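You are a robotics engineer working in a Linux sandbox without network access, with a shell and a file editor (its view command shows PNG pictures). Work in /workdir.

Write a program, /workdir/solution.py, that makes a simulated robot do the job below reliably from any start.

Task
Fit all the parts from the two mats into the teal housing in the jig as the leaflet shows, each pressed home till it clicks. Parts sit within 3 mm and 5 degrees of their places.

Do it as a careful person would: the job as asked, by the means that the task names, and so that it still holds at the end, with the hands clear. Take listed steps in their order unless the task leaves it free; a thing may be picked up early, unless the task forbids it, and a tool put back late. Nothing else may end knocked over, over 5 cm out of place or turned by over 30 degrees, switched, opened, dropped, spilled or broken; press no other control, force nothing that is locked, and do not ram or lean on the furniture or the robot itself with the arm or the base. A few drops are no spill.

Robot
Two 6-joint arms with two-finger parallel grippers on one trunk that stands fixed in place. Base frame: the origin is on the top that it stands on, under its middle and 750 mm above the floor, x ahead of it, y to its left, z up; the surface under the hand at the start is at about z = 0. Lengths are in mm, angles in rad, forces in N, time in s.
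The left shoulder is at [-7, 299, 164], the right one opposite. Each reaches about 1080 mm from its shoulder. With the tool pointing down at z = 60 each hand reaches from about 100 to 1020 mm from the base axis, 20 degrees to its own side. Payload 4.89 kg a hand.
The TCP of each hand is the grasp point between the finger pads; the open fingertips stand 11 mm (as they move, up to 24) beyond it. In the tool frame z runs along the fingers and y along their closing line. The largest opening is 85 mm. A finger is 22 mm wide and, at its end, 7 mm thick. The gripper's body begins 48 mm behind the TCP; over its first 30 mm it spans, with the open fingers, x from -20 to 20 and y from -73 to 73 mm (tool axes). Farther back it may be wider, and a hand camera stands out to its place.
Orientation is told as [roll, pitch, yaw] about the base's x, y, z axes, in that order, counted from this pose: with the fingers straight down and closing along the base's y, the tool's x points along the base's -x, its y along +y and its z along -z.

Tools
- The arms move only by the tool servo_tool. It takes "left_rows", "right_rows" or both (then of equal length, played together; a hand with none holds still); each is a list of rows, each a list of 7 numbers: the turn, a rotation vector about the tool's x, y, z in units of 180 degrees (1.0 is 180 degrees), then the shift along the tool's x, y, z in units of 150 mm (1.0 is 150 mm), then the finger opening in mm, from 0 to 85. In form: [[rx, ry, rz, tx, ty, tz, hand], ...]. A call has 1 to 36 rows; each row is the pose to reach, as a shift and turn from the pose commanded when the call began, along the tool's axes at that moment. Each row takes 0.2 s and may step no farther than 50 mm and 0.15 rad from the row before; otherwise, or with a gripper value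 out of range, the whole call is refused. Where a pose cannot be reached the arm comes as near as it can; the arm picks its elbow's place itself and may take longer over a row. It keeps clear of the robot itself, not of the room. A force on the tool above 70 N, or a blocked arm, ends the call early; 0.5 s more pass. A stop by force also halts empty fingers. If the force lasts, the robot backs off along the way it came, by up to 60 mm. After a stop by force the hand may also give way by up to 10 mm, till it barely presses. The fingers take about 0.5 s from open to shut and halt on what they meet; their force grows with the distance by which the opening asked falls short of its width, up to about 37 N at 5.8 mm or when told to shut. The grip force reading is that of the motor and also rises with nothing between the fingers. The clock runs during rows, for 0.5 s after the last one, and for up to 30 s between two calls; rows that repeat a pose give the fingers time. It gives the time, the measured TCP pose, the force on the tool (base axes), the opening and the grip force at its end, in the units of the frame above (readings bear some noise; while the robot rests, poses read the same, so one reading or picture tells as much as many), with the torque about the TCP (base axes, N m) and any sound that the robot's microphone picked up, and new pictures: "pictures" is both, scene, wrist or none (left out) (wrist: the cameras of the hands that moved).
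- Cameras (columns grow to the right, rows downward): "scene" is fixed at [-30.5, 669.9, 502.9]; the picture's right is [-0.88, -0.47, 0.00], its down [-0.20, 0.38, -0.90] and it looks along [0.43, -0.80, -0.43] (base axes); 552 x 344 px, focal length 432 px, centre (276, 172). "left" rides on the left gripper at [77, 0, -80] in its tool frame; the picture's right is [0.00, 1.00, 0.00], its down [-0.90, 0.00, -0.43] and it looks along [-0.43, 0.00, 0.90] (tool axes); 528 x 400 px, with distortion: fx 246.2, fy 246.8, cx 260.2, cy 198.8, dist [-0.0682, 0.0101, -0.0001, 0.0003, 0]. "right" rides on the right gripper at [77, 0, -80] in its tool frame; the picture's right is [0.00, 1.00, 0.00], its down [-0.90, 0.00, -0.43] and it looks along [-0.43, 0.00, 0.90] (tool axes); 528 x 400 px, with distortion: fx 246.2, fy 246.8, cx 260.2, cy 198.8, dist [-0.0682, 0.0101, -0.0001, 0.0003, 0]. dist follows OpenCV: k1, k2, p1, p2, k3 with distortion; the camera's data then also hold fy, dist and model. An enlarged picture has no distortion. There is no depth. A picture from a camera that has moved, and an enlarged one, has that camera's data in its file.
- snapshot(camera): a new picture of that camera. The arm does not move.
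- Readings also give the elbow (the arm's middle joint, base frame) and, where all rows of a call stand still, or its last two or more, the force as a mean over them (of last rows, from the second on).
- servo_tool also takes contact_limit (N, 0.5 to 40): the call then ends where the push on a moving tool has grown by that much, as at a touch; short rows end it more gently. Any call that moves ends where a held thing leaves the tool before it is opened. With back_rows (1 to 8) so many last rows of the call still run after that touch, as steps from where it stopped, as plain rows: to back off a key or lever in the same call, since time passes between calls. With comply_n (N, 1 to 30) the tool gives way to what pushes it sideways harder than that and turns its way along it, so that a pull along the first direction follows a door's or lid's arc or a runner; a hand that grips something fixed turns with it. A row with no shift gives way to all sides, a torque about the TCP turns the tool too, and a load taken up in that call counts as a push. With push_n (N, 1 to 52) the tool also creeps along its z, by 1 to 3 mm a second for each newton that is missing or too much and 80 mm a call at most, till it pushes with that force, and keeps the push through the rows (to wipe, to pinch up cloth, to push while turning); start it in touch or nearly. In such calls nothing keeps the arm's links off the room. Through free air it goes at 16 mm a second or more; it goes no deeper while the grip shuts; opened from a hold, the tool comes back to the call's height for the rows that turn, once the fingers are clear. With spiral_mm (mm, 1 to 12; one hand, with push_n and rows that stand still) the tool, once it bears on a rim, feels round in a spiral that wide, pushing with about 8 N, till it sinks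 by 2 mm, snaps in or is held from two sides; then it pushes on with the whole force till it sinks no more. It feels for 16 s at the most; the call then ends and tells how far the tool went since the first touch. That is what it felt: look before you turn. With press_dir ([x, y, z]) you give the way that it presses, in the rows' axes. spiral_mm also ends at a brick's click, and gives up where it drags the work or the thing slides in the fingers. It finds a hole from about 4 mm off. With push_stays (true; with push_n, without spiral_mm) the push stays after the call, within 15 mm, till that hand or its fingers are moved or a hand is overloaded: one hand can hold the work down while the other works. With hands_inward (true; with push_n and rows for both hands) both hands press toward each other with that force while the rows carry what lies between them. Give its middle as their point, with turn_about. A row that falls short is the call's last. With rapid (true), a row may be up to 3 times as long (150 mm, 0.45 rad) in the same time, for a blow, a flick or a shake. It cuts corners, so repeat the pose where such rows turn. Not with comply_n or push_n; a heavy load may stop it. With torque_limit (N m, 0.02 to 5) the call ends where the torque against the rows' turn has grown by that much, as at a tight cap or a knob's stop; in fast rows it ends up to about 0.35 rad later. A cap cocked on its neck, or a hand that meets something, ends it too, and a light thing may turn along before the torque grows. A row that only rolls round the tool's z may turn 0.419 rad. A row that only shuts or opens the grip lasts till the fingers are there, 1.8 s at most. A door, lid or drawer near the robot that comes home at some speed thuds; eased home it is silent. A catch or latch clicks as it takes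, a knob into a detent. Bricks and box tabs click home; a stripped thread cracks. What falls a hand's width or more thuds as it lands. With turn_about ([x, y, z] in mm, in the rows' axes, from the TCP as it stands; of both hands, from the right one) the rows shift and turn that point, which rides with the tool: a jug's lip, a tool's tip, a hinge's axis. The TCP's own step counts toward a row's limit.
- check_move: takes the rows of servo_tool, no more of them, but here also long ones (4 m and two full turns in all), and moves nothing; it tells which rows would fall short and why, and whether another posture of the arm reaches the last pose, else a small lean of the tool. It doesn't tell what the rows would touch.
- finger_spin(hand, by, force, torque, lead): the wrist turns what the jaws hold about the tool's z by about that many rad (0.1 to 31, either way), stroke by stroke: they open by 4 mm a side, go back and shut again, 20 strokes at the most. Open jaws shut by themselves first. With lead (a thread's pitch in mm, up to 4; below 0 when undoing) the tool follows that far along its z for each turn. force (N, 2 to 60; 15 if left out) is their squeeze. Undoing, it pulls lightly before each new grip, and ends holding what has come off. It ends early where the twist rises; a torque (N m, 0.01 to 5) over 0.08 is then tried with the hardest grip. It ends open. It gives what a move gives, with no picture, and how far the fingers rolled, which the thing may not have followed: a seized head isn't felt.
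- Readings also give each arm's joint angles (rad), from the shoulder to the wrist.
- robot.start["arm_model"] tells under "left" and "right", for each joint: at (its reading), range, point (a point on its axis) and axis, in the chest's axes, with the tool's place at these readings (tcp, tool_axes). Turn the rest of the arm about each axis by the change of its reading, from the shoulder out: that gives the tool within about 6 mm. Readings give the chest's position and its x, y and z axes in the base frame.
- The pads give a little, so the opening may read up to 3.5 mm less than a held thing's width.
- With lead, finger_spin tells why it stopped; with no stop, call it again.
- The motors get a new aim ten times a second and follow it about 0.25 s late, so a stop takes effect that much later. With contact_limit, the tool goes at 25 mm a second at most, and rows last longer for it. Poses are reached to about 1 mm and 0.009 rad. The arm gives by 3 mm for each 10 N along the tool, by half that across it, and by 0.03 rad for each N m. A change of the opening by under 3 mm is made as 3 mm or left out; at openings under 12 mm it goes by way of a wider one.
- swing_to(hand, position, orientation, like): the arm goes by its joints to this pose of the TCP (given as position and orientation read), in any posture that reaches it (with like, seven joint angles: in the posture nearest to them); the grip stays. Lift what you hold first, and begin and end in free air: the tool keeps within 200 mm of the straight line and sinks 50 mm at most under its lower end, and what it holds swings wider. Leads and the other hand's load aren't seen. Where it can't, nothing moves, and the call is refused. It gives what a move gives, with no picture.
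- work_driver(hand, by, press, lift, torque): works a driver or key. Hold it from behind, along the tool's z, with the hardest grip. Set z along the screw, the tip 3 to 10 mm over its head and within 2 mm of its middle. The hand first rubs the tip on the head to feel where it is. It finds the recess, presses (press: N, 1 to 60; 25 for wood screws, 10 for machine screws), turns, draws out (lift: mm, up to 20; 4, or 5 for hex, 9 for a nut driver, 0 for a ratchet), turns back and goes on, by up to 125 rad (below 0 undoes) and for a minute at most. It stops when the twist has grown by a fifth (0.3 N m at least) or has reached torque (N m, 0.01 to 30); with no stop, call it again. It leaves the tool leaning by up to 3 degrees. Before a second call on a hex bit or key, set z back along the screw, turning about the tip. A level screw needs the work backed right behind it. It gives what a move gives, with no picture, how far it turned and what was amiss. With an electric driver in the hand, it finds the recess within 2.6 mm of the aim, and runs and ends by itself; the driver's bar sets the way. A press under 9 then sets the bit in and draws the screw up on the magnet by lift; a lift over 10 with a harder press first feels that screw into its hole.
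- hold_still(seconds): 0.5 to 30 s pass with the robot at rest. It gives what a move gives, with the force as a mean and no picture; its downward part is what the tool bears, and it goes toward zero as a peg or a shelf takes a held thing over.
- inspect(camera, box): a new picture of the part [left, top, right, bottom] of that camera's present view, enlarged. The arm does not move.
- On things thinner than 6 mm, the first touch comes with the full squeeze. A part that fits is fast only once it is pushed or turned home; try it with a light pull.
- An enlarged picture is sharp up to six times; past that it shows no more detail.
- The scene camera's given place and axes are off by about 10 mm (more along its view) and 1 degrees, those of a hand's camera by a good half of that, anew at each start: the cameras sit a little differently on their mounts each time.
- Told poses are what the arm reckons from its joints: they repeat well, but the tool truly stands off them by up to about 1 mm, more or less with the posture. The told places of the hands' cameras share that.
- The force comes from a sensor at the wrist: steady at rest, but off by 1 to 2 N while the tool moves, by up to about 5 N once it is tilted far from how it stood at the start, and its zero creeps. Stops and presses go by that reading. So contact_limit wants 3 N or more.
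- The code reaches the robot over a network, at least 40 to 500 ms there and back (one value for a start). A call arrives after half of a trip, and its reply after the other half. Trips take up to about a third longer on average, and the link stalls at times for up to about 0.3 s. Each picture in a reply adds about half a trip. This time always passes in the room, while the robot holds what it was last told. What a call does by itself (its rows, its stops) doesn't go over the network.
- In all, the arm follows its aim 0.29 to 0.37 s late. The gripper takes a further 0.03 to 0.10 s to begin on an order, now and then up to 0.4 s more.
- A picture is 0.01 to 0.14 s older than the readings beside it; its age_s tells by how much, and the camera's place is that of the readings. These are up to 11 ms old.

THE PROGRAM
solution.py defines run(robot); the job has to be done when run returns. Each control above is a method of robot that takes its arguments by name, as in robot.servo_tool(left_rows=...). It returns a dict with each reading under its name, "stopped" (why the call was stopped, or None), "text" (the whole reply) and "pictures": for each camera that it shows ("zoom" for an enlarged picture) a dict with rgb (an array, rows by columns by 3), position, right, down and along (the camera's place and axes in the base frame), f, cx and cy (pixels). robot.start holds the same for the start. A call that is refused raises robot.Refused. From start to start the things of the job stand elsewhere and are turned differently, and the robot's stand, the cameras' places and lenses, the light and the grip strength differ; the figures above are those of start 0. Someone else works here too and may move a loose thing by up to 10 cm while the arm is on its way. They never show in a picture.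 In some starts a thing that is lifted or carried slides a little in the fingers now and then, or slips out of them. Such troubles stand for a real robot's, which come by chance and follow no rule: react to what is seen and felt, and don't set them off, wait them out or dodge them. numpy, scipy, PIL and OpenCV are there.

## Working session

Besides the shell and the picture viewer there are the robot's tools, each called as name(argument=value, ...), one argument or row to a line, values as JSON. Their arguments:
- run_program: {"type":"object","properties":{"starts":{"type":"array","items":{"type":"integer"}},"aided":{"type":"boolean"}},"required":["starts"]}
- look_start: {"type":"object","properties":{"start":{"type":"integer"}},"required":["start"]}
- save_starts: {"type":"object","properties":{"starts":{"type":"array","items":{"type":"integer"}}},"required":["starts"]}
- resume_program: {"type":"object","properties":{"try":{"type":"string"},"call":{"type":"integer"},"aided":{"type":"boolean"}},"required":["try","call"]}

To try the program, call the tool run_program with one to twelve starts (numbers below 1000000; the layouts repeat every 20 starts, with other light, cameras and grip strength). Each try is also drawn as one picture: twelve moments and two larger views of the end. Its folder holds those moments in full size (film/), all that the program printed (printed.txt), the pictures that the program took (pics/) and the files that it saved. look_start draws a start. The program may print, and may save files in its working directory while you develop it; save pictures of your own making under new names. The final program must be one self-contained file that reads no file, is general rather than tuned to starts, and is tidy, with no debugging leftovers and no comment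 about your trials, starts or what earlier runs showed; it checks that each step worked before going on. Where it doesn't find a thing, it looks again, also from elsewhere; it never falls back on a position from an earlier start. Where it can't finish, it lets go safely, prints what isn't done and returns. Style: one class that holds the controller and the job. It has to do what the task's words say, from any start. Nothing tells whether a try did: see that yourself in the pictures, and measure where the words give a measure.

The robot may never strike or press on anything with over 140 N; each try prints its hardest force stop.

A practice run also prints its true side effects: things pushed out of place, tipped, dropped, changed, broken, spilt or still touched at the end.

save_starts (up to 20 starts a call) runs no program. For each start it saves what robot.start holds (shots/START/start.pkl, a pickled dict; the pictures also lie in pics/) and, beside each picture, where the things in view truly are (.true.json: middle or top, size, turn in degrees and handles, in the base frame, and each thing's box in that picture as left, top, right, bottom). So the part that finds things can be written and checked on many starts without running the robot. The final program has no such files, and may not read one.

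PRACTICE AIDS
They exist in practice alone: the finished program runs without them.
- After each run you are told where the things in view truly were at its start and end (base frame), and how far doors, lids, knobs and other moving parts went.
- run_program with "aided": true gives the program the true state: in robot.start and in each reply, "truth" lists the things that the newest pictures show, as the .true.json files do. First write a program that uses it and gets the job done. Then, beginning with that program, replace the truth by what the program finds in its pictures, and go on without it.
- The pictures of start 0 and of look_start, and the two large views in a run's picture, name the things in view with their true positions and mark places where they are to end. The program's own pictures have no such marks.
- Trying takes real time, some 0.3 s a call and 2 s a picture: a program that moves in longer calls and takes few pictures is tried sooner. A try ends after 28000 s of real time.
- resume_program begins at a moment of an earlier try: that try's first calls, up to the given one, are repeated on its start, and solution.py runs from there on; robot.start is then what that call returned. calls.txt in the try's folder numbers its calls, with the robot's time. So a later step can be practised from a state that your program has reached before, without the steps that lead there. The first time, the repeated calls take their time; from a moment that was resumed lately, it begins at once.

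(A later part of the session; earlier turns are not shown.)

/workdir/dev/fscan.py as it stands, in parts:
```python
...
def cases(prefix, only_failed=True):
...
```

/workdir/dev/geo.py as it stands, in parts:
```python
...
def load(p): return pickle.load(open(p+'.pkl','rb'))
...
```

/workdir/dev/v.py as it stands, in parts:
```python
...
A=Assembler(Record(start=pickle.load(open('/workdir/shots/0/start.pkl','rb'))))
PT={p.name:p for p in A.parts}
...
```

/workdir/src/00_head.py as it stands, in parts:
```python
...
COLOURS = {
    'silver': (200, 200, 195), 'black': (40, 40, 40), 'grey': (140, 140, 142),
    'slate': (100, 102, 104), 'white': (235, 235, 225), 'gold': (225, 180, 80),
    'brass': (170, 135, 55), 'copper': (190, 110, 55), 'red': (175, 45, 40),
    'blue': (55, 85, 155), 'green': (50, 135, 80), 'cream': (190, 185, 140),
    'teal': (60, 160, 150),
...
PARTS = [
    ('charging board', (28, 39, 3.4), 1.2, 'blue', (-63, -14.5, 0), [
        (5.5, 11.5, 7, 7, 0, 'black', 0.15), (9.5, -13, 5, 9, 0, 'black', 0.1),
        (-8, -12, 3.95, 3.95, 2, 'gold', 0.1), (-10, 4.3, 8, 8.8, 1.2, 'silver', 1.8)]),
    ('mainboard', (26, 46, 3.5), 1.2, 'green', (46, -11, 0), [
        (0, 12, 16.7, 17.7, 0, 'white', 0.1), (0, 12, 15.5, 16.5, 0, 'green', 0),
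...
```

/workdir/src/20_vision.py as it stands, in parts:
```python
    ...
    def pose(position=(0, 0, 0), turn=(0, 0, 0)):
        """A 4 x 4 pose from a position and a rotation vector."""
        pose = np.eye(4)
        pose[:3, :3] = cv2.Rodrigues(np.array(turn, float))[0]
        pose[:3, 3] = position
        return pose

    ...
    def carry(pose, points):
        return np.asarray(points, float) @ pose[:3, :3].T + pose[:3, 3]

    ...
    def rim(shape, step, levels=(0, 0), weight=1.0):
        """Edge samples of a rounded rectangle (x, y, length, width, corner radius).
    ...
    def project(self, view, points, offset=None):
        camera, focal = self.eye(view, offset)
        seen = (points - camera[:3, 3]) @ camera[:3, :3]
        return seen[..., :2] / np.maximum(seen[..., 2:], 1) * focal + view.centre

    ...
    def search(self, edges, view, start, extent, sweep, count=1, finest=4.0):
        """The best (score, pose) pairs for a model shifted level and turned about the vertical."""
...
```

View /workdir/dev/a.png

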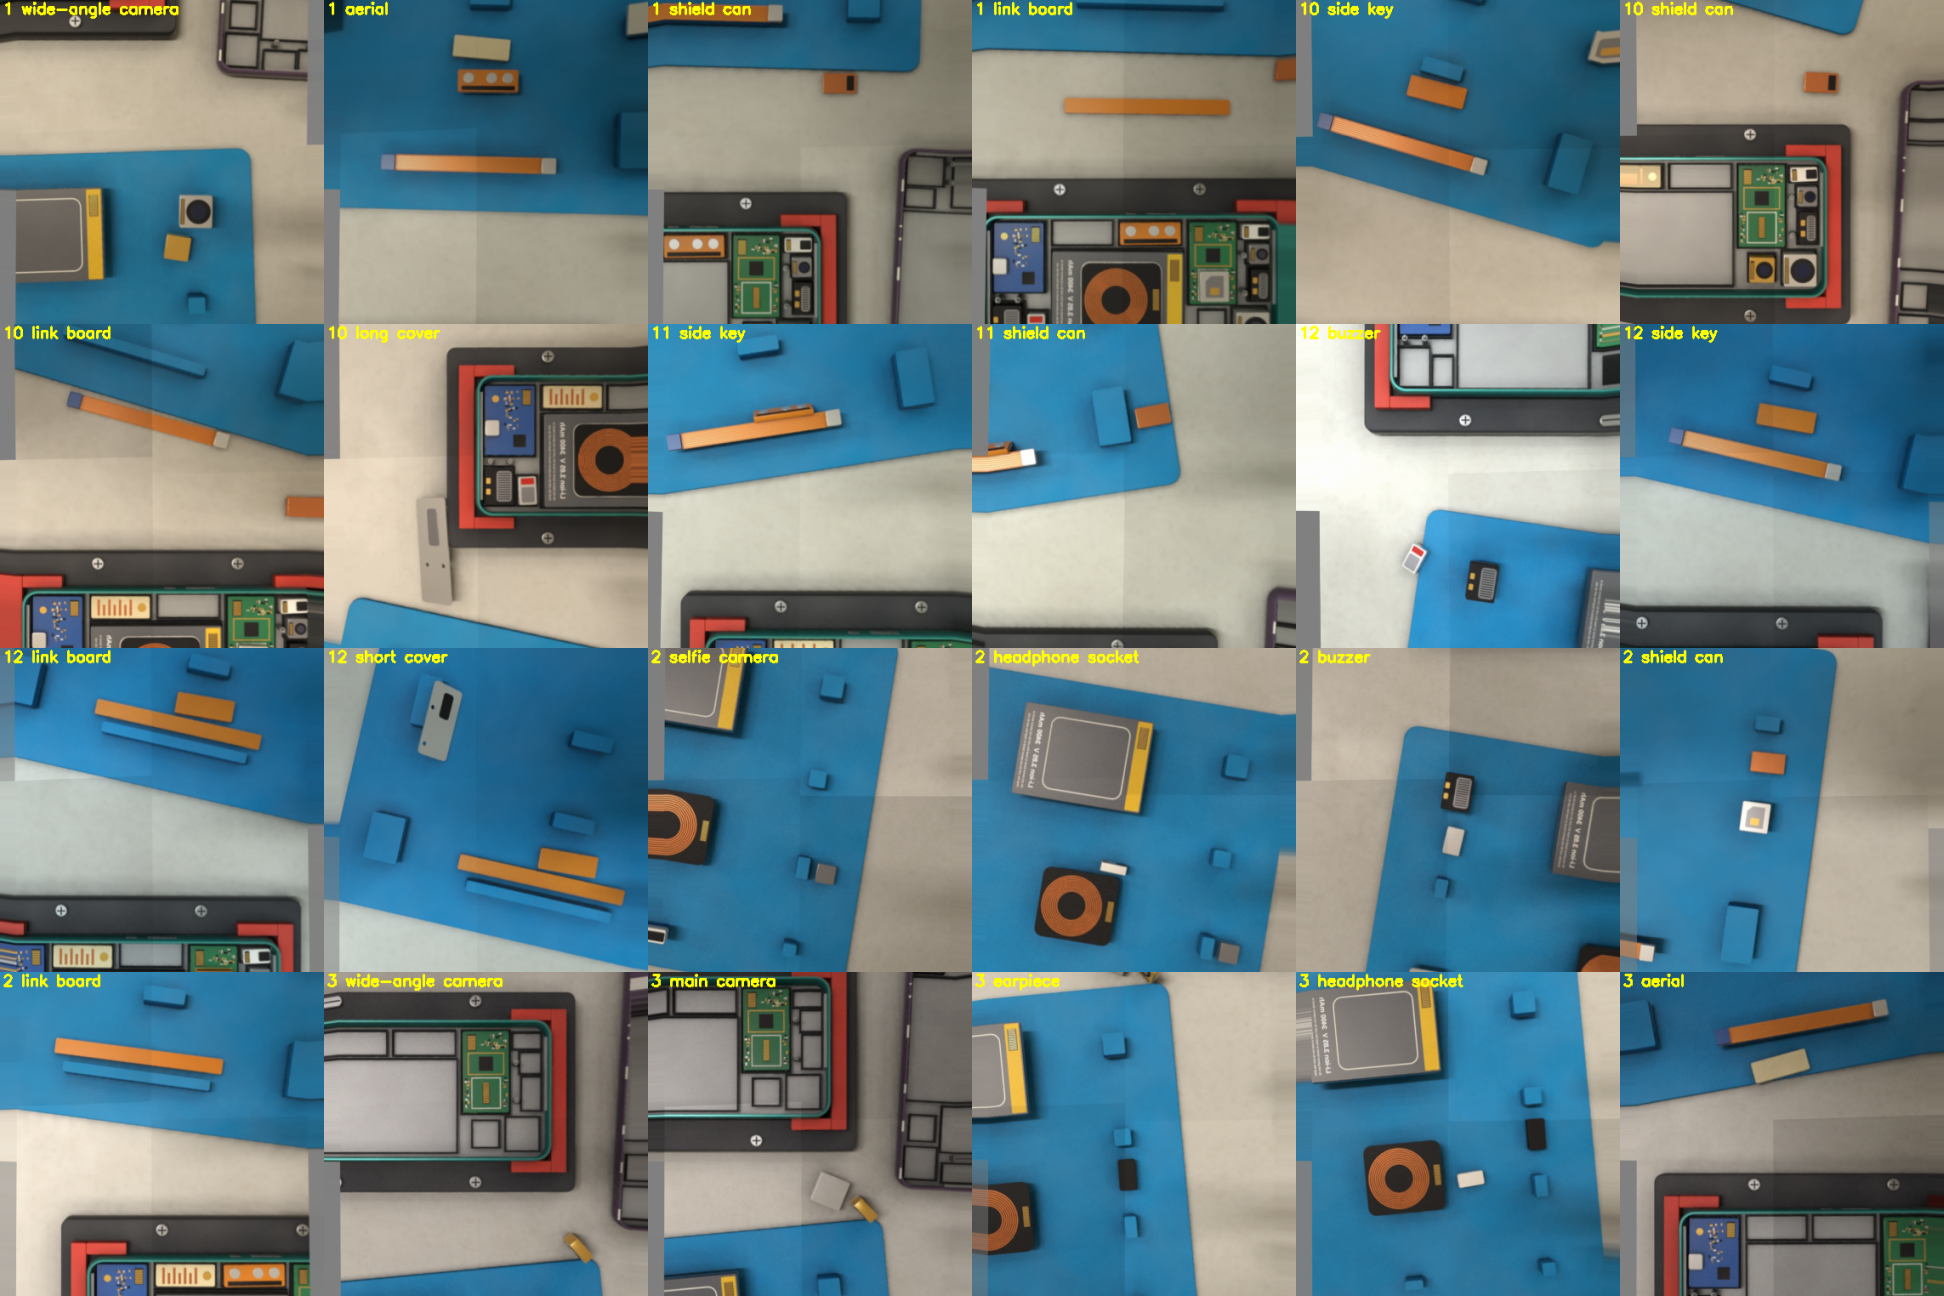

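View /workdir/dev/b.png

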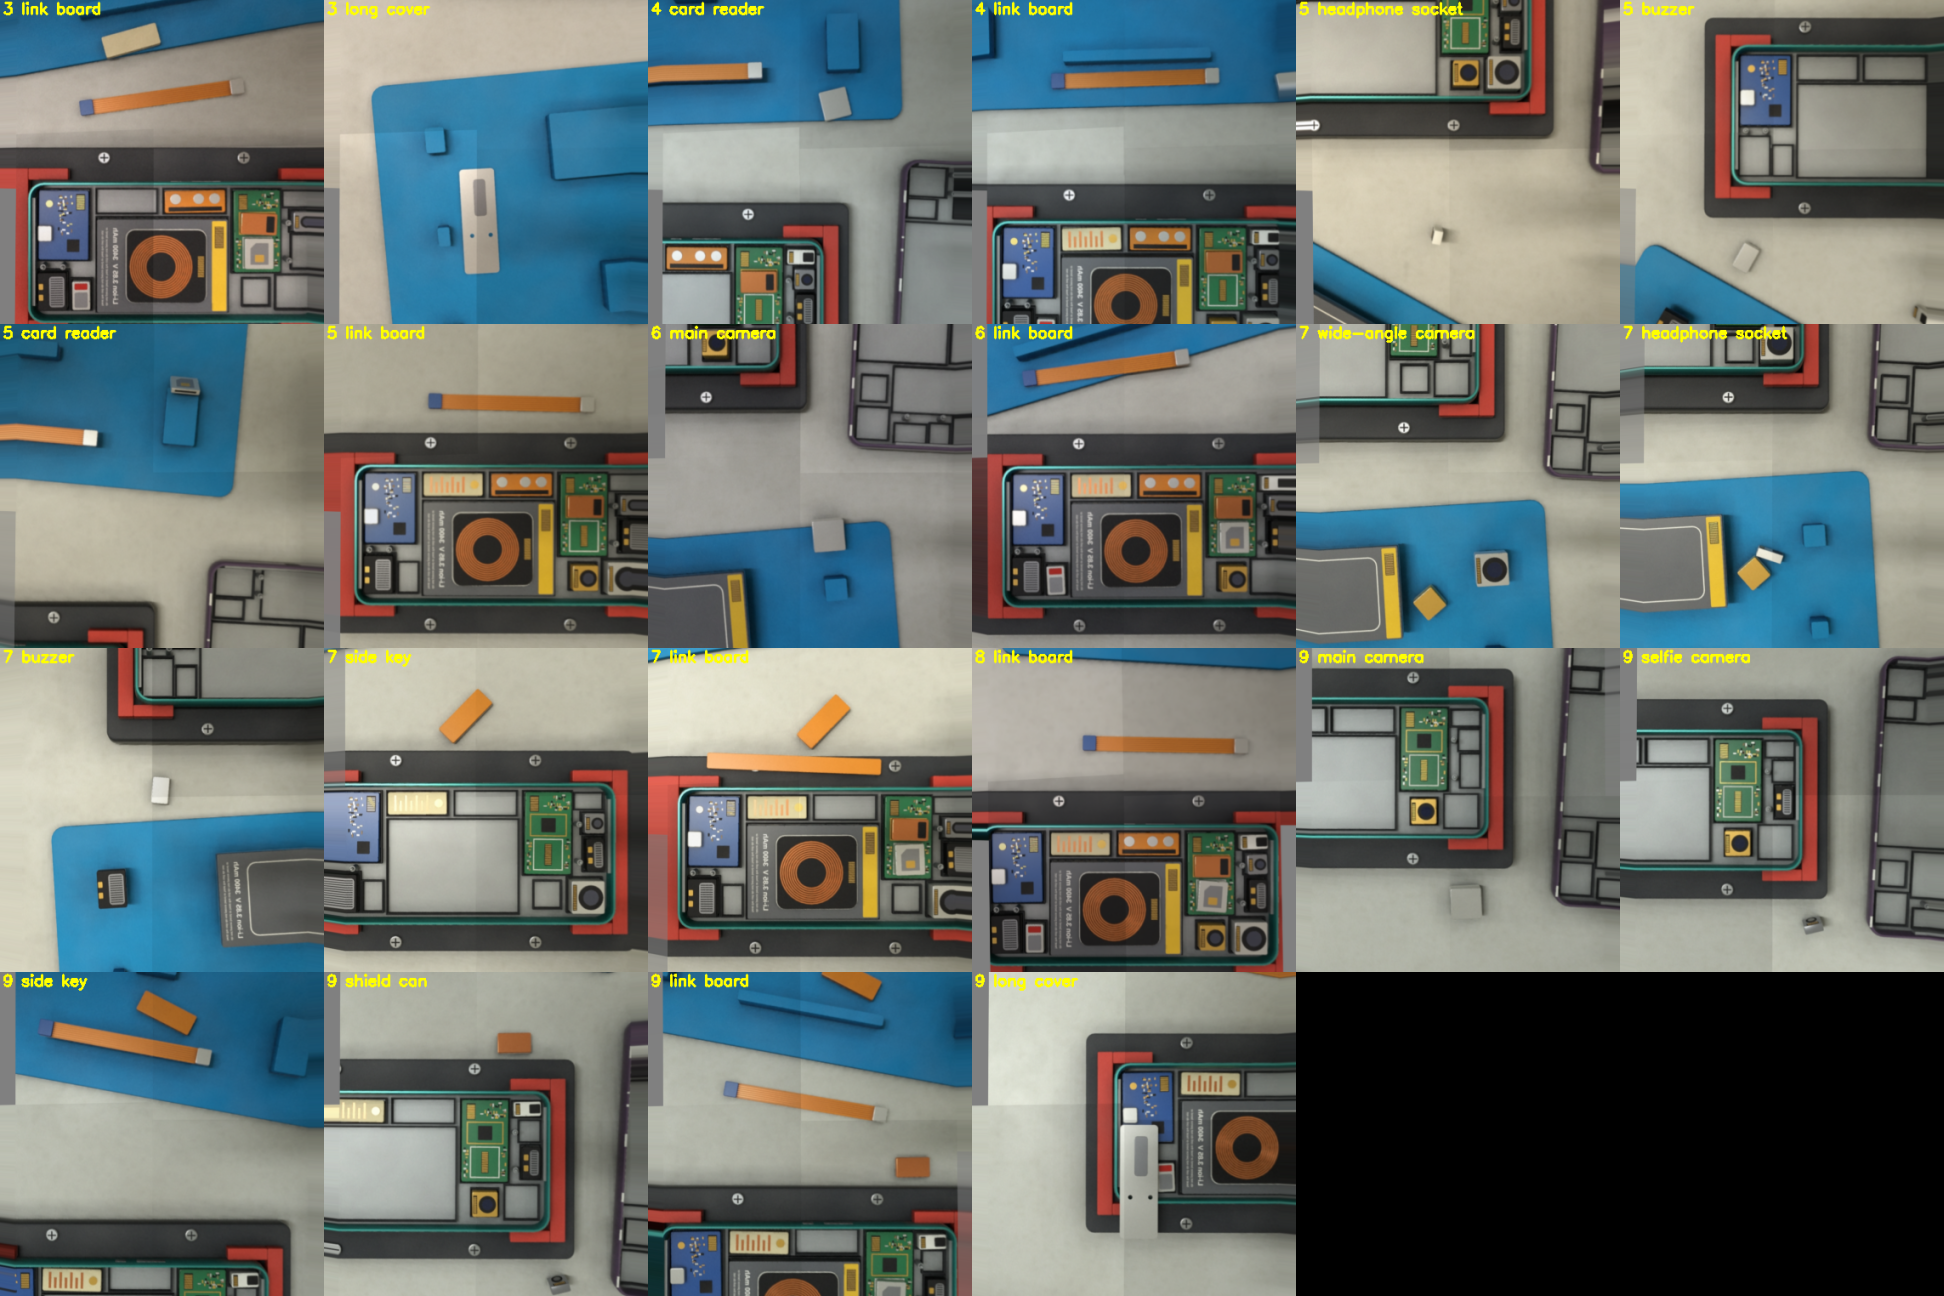

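```bash
cd /workdir && cat > dev/face1.py <<'E'
exec(open('/workdir/dev/fscan.py').read().split("if __name__")[0])
COL={e[0]:e[3] for e in PARTS}
def faces(part):
    L,W,H=part.size; H2=H+max(m[6] for m in part.marks)*(part.name=='link board')
    out=[]
    for size in [(L,W,H2),(L,H,W),(W,H,L)]:
        if size[2]<6*size[1] and size[1]>2 and size not in [o.dims for o in out]:
            out.append(Record(name=part.name,dims=size,size=np.array(size),edges=A.rim((0,0,*size[:2],min(part.corner,size[1]/4)),(0,0,0),(0,0))))
    return out
def inside(face,view,pose):
    g=np.array([(x,y,0) for x in np.linspace(-.33,.33,5) for y in np.linspace(-.25,.25,5)])*face.size
    uv=A.project(view,A.carry(pose,g)).astype(np.float32)
    c=cv2.remap(view.image,uv[None],None,cv2.INTER_LINEAR)[0]
    m=np.median(c,0); ref=np.array(COLOURS[COL[face.name]],float)
    return np.arccos(min(1,m@ref/np.linalg.norm(m)/np.linalg.norm(ref))),np.linalg.norm(m)/np.linalg.norm(ref),np.percentile(np.linalg.norm(c-m,axis=1),85)
ims=[]
for name,v in cases('035'):
    part=PT[name]; t=time.time(); out=[]
    olds=[]
    for f in sorted(glob.glob(v.run+'/scan*.pkl'))[:2]:
        o=pickle.load(open(f,'rb')); o.image=o.image.astype(np.float32); olds.append(o)
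    for k,face in enumerate(faces(part)):
        A.offsets[v.hand]=v.offset
        for s,p in A.search(face.edges,v,A.pose((*v.point[:2],3+face.size[2])),v.extent,np.pi/2,15,420/v.extent):
            ang,ratio,spread=inside(face,v,p)
            if s>.35 and ang<.25 and .35<ratio<2.2 and spread<40: out.append([s,k,p,ang,ratio,spread,face])
    out.sort(key=lambda o:-o[0]); out=out[:4]
    for o in out:
        best=0
        for old in olds:
            A.offsets[old.hand]=old.offset
            best=max(best,A.search(o[6].edges,old,o[2],5,0)[0][0])
        o.append(best)
    print(v.tag.ljust(22),'%.0fs'%(time.time()-t),' | '.join('f%d %.2f/%.2f (%d,%d) a%.2f r%.1f s%d'%(o[1],o[0],o[7],*o[2][:2,3],o[3],o[4],o[5]) for o in out))
E
python3 dev/face1.py
```

```text
1 wide-angle camera    2s f0 0.80/0.13 (406,112) a0.06 r0.7 s2
1 aerial               1s f0 0.85/0.10 (327,-298) a0.04 r0.8 s3 | f1 0.61/0.49 (295,-228) a0.16 r0.9 s28 | f1 0.60/0.59 (295,-233) a0.19 r0.9 s24 | f1 0.55/0.50 (301,-227) a0.20 r0.9 s29
1 shield can           1s 
1 link board           0s 
10 side key            1s f0 0.83/0.35 (310,-325) a0.03 r0.9 s9 | f1 0.72/0.72 (267,-303) a0.11 r1.3 s28 | f1 0.72/0.50 (265,-298) a0.12 r1.2 s37 | f1 0.68/0.70 (273,-302) a0.09 r1.2 s29
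10 shield can          1s 
10 link board          0s f0 0.75/0.34 (296,-255) a0.03 r1.0 s16
10 long cover          0s f0 0.75/0.35 (275,-113) a0.05 r0.4 s27
11 side key            1s f1 0.79/0.64 (269,-130) a0.09 r1.1 s14 | f0 0.65/0.55 (225,-118) a0.16 r1.4 s21 | f0 0.53/0.46 (235,-120) a0.13 r1.4 s20 | f0 0.51/0.45 (255,-124) a0.07 r1.3 s36
11 shield can          1s f0 0.80/0.27 (368,-154) a0.02 r0.9 s5 | f1 0.75/0.43 (284,-124) a0.25 r1.6 s33
12 buzzer              2s f0 0.84/0.82 (256,-47) a0.02 r1.0 s9 | f0 0.79/0.78 (282,77) a0.02 r0.6 s35 | f0 0.57/0.56 (240,-44) a0.01 r1.0 s15 | f0 0.57/0.59 (240,-56) a0.02 r1.0 s22
12 side key            1s f0 0.84/0.06 (351,-239) a0.04 r0.9 s6 | f1 0.68/0.51 (309,-220) a0.18 r1.3 s22 | f0 0.47/0.62 (358,-212) a0.06 r1.0 s17
12 link board          0s f0 0.85/0.50 (336,-229) a0.05 r0.9 s38
12 short cover         0s f0 0.43/0.17 (275,-317) a0.02 r0.7 s4
2 selfie camera        1s f0 0.70/0.24 (410,269) a0.06 r0.7 s3 | f1 0.64/0.54 (324,179) a0.05 r0.9 s3 | f1 0.62/0.54 (336,181) a0.05 r0.9 s3 | f1 0.61/0.54 (330,180) a0.05 r0.9 s4
2 headphone socket     2s f1 0.86/0.32 (343,219) a0.05 r1.1 s13 | f2 0.74/0.28 (346,218) a0.05 r1.1 s8 | f2 0.72/0.30 (340,217) a0.05 r1.1 s6 | f1 0.64/0.57 (303,148) a0.03 r0.6 s3
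2 buzzer               2s f0 0.84/0.07 (231,158) a0.05 r0.9 s9 | f2 0.63/0.59 (307,141) a0.03 r0.4 s3 | f2 0.62/0.57 (304,157) a0.03 r0.4 s3 | f2 0.61/0.57 (305,151) a0.03 r0.4 s3
2 shield can           1s f0 0.82/0.03 (368,-262) a0.03 r1.0 s14 | f1 0.45/0.02 (368,-257) a0.04 r1.1 s18 | f1 0.44/0.04 (368,-265) a0.03 r1.0 s13
2 link board           0s f0 0.88/0.50 (255,-172) a0.02 r1.2 s26
3 wide-angle camera    1s f1 0.74/0.05 (405,-30) a0.04 r0.7 s15
3 main camera          1s f0 0.83/0.82 (373,-95) a0.01 r0.7 s17 | f0 0.78/0.78 (440,-55) a0.03 r0.5 s8 | f0 0.71/0.07 (389,-38) a0.04 r0.8 s8 | f1 0.68/0.36 (357,-117) a0.22 r0.4 s6
3 earpiece             2s f0 0.73/0.15 (397,93) a0.05 r1.0 s6 | f1 0.60/0.44 (325,99) a0.06 r1.1 s5 | f2 0.56/0.34 (319,117) a0.06 r0.9 s5 | f2 0.54/0.44 (326,100) a0.06 r1.0 s3
3 headphone socket     2s f0 0.87/0.07 (358,119) a0.05 r1.0 s5 | f1 0.67/0.61 (296,58) a0.02 r0.6 s5 | f1 0.66/0.66 (303,58) a0.03 r0.6 s4 | f2 0.65/0.60 (273,24) a0.03 r0.6 s17
3 aerial               1s f0 0.86/0.26 (282,-240) a0.04 r0.8 s9 | f0 0.81/0.84 (280,-145) a0.11 r0.7 s29 | f1 0.78/0.74 (260,-139) a0.10 r0.5 s37 | f1 0.78/0.76 (260,-130) a0.10 r0.5 s34
3 link board           0s f0 0.79/0.68 (218,-117) a0.16 r0.8 s15
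3 long cover           0s f0 0.54/0.27 (159,61) a0.05 r0.9 s18 | f0 0.43/0.26 (159,68) a0.05 r0.9 s12
4 card reader          2s f0 0.82/0.18 (398,-186) a0.01 r0.7 s9 | f0 0.61/0.49 (451,-140) a0.03 r0.5 s25
4 link board           0s f0 0.82/0.46 (306,-190) a0.04 r0.9 s39
5 headphone socket     2s f2 0.79/0.56 (382,-65) a0.05 r0.4 s9 | f2 0.77/0.03 (339,44) a0.06 r1.2 s8 | f2 0.77/0.52 (382,-71) a0.04 r0.5 s8 | f1 0.65/0.55 (353,-35) a0.03 r0.5 s39
5 buzzer               2s f0 0.75/0.59 (256,-45) a0.02 r0.8 s11 | f0 0.73/0.20 (257,-59) a0.02 r0.8 s12 | f2 0.73/0.54 (238,-62) a0.03 r0.6 s31 | f0 0.62/0.06 (234,11) a0.04 r0.9 s11
5 card reader          2s f0 0.60/0.51 (456,-141) a0.03 r0.6 s16 | f0 0.52/0.47 (450,-142) a0.03 r0.6 s17 | f0 0.42/0.36 (476,-126) a0.04 r0.7 s12
5 link board           0s f0 0.73/0.21 (316,-146) a0.05 r0.9 s25 | f0 0.72/0.57 (220,-68) a0.15 r0.9 s13
6 main camera          1s f0 0.82/0.73 (375,52) a0.02 r0.6 s11 | f0 0.81/0.66 (443,96) a0.01 r0.6 s9 | f0 0.73/0.16 (418,161) a0.01 r0.7 s5 | f1 0.70/0.58 (442,68) a0.01 r0.6 s26
6 link board           0s f0 0.80/0.30 (283,-67) a0.02 r1.0 s24 | f0 0.79/0.74 (219,30) a0.16 r0.7 s21 | f0 0.73/0.36 (292,-69) a0.04 r0.9 s37 | f0 0.69/0.30 (276,-66) a0.03 r1.0 s15
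7 wide-angle camera    2s f0 0.84/0.12 (361,183) a0.01 r0.8 s3
7 headphone socket     2s f1 0.89/0.03 (370,172) a0.03 r1.2 s31 | f2 0.80/0.04 (368,170) a0.03 r1.2 s4 | f2 0.75/0.06 (373,172) a0.03 r1.1 s24 | f0 0.65/0.64 (446,65) a0.02 r0.6 s13
7 buzzer               2s f0 0.83/0.82 (255,53) a0.02 r0.7 s8 | f0 0.81/0.04 (240,117) a0.01 r1.1 s18 | f2 0.66/0.61 (287,167) a0.01 r0.4 s10 | f1 0.66/0.65 (232,61) a0.02 r0.7 s22
7 side key             1s f0 0.82/0.12 (307,-48) a0.05 r1.2 s15
7 link board           0s f0 0.70/0.48 (300,-23) a0.05 r1.3 s39
8 link board           0s 
9 main camera          1s f0 0.83/0.21 (375,-45) a0.02 r0.7 s15 | f0 0.80/0.53 (440,-6) a0.01 r0.6 s11 | f1 0.71/0.27 (357,-97) a0.21 r0.4 s29 | f1 0.68/0.00 (349,-68) a0.18 r0.5 s6
9 selfie camera        1s f0 0.78/0.31 (379,-86) a0.02 r0.9 s10 | f1 0.76/0.00 (364,-68) a0.20 r0.7 s38 | f1 0.74/0.07 (347,-84) a0.15 r0.8 s3 | f1 0.74/0.29 (396,3) a0.02 r0.8 s32
9 side key             1s f0 0.85/0.09 (333,-251) a0.06 r0.9 s7
9 shield can           1s f0 0.71/0.25 (370,-138) a0.04 r0.8 s5
9 link board           0s 
9 long cover           0s f0 0.76/0.33 (273,-61) a0.02 r0.4 s25
```

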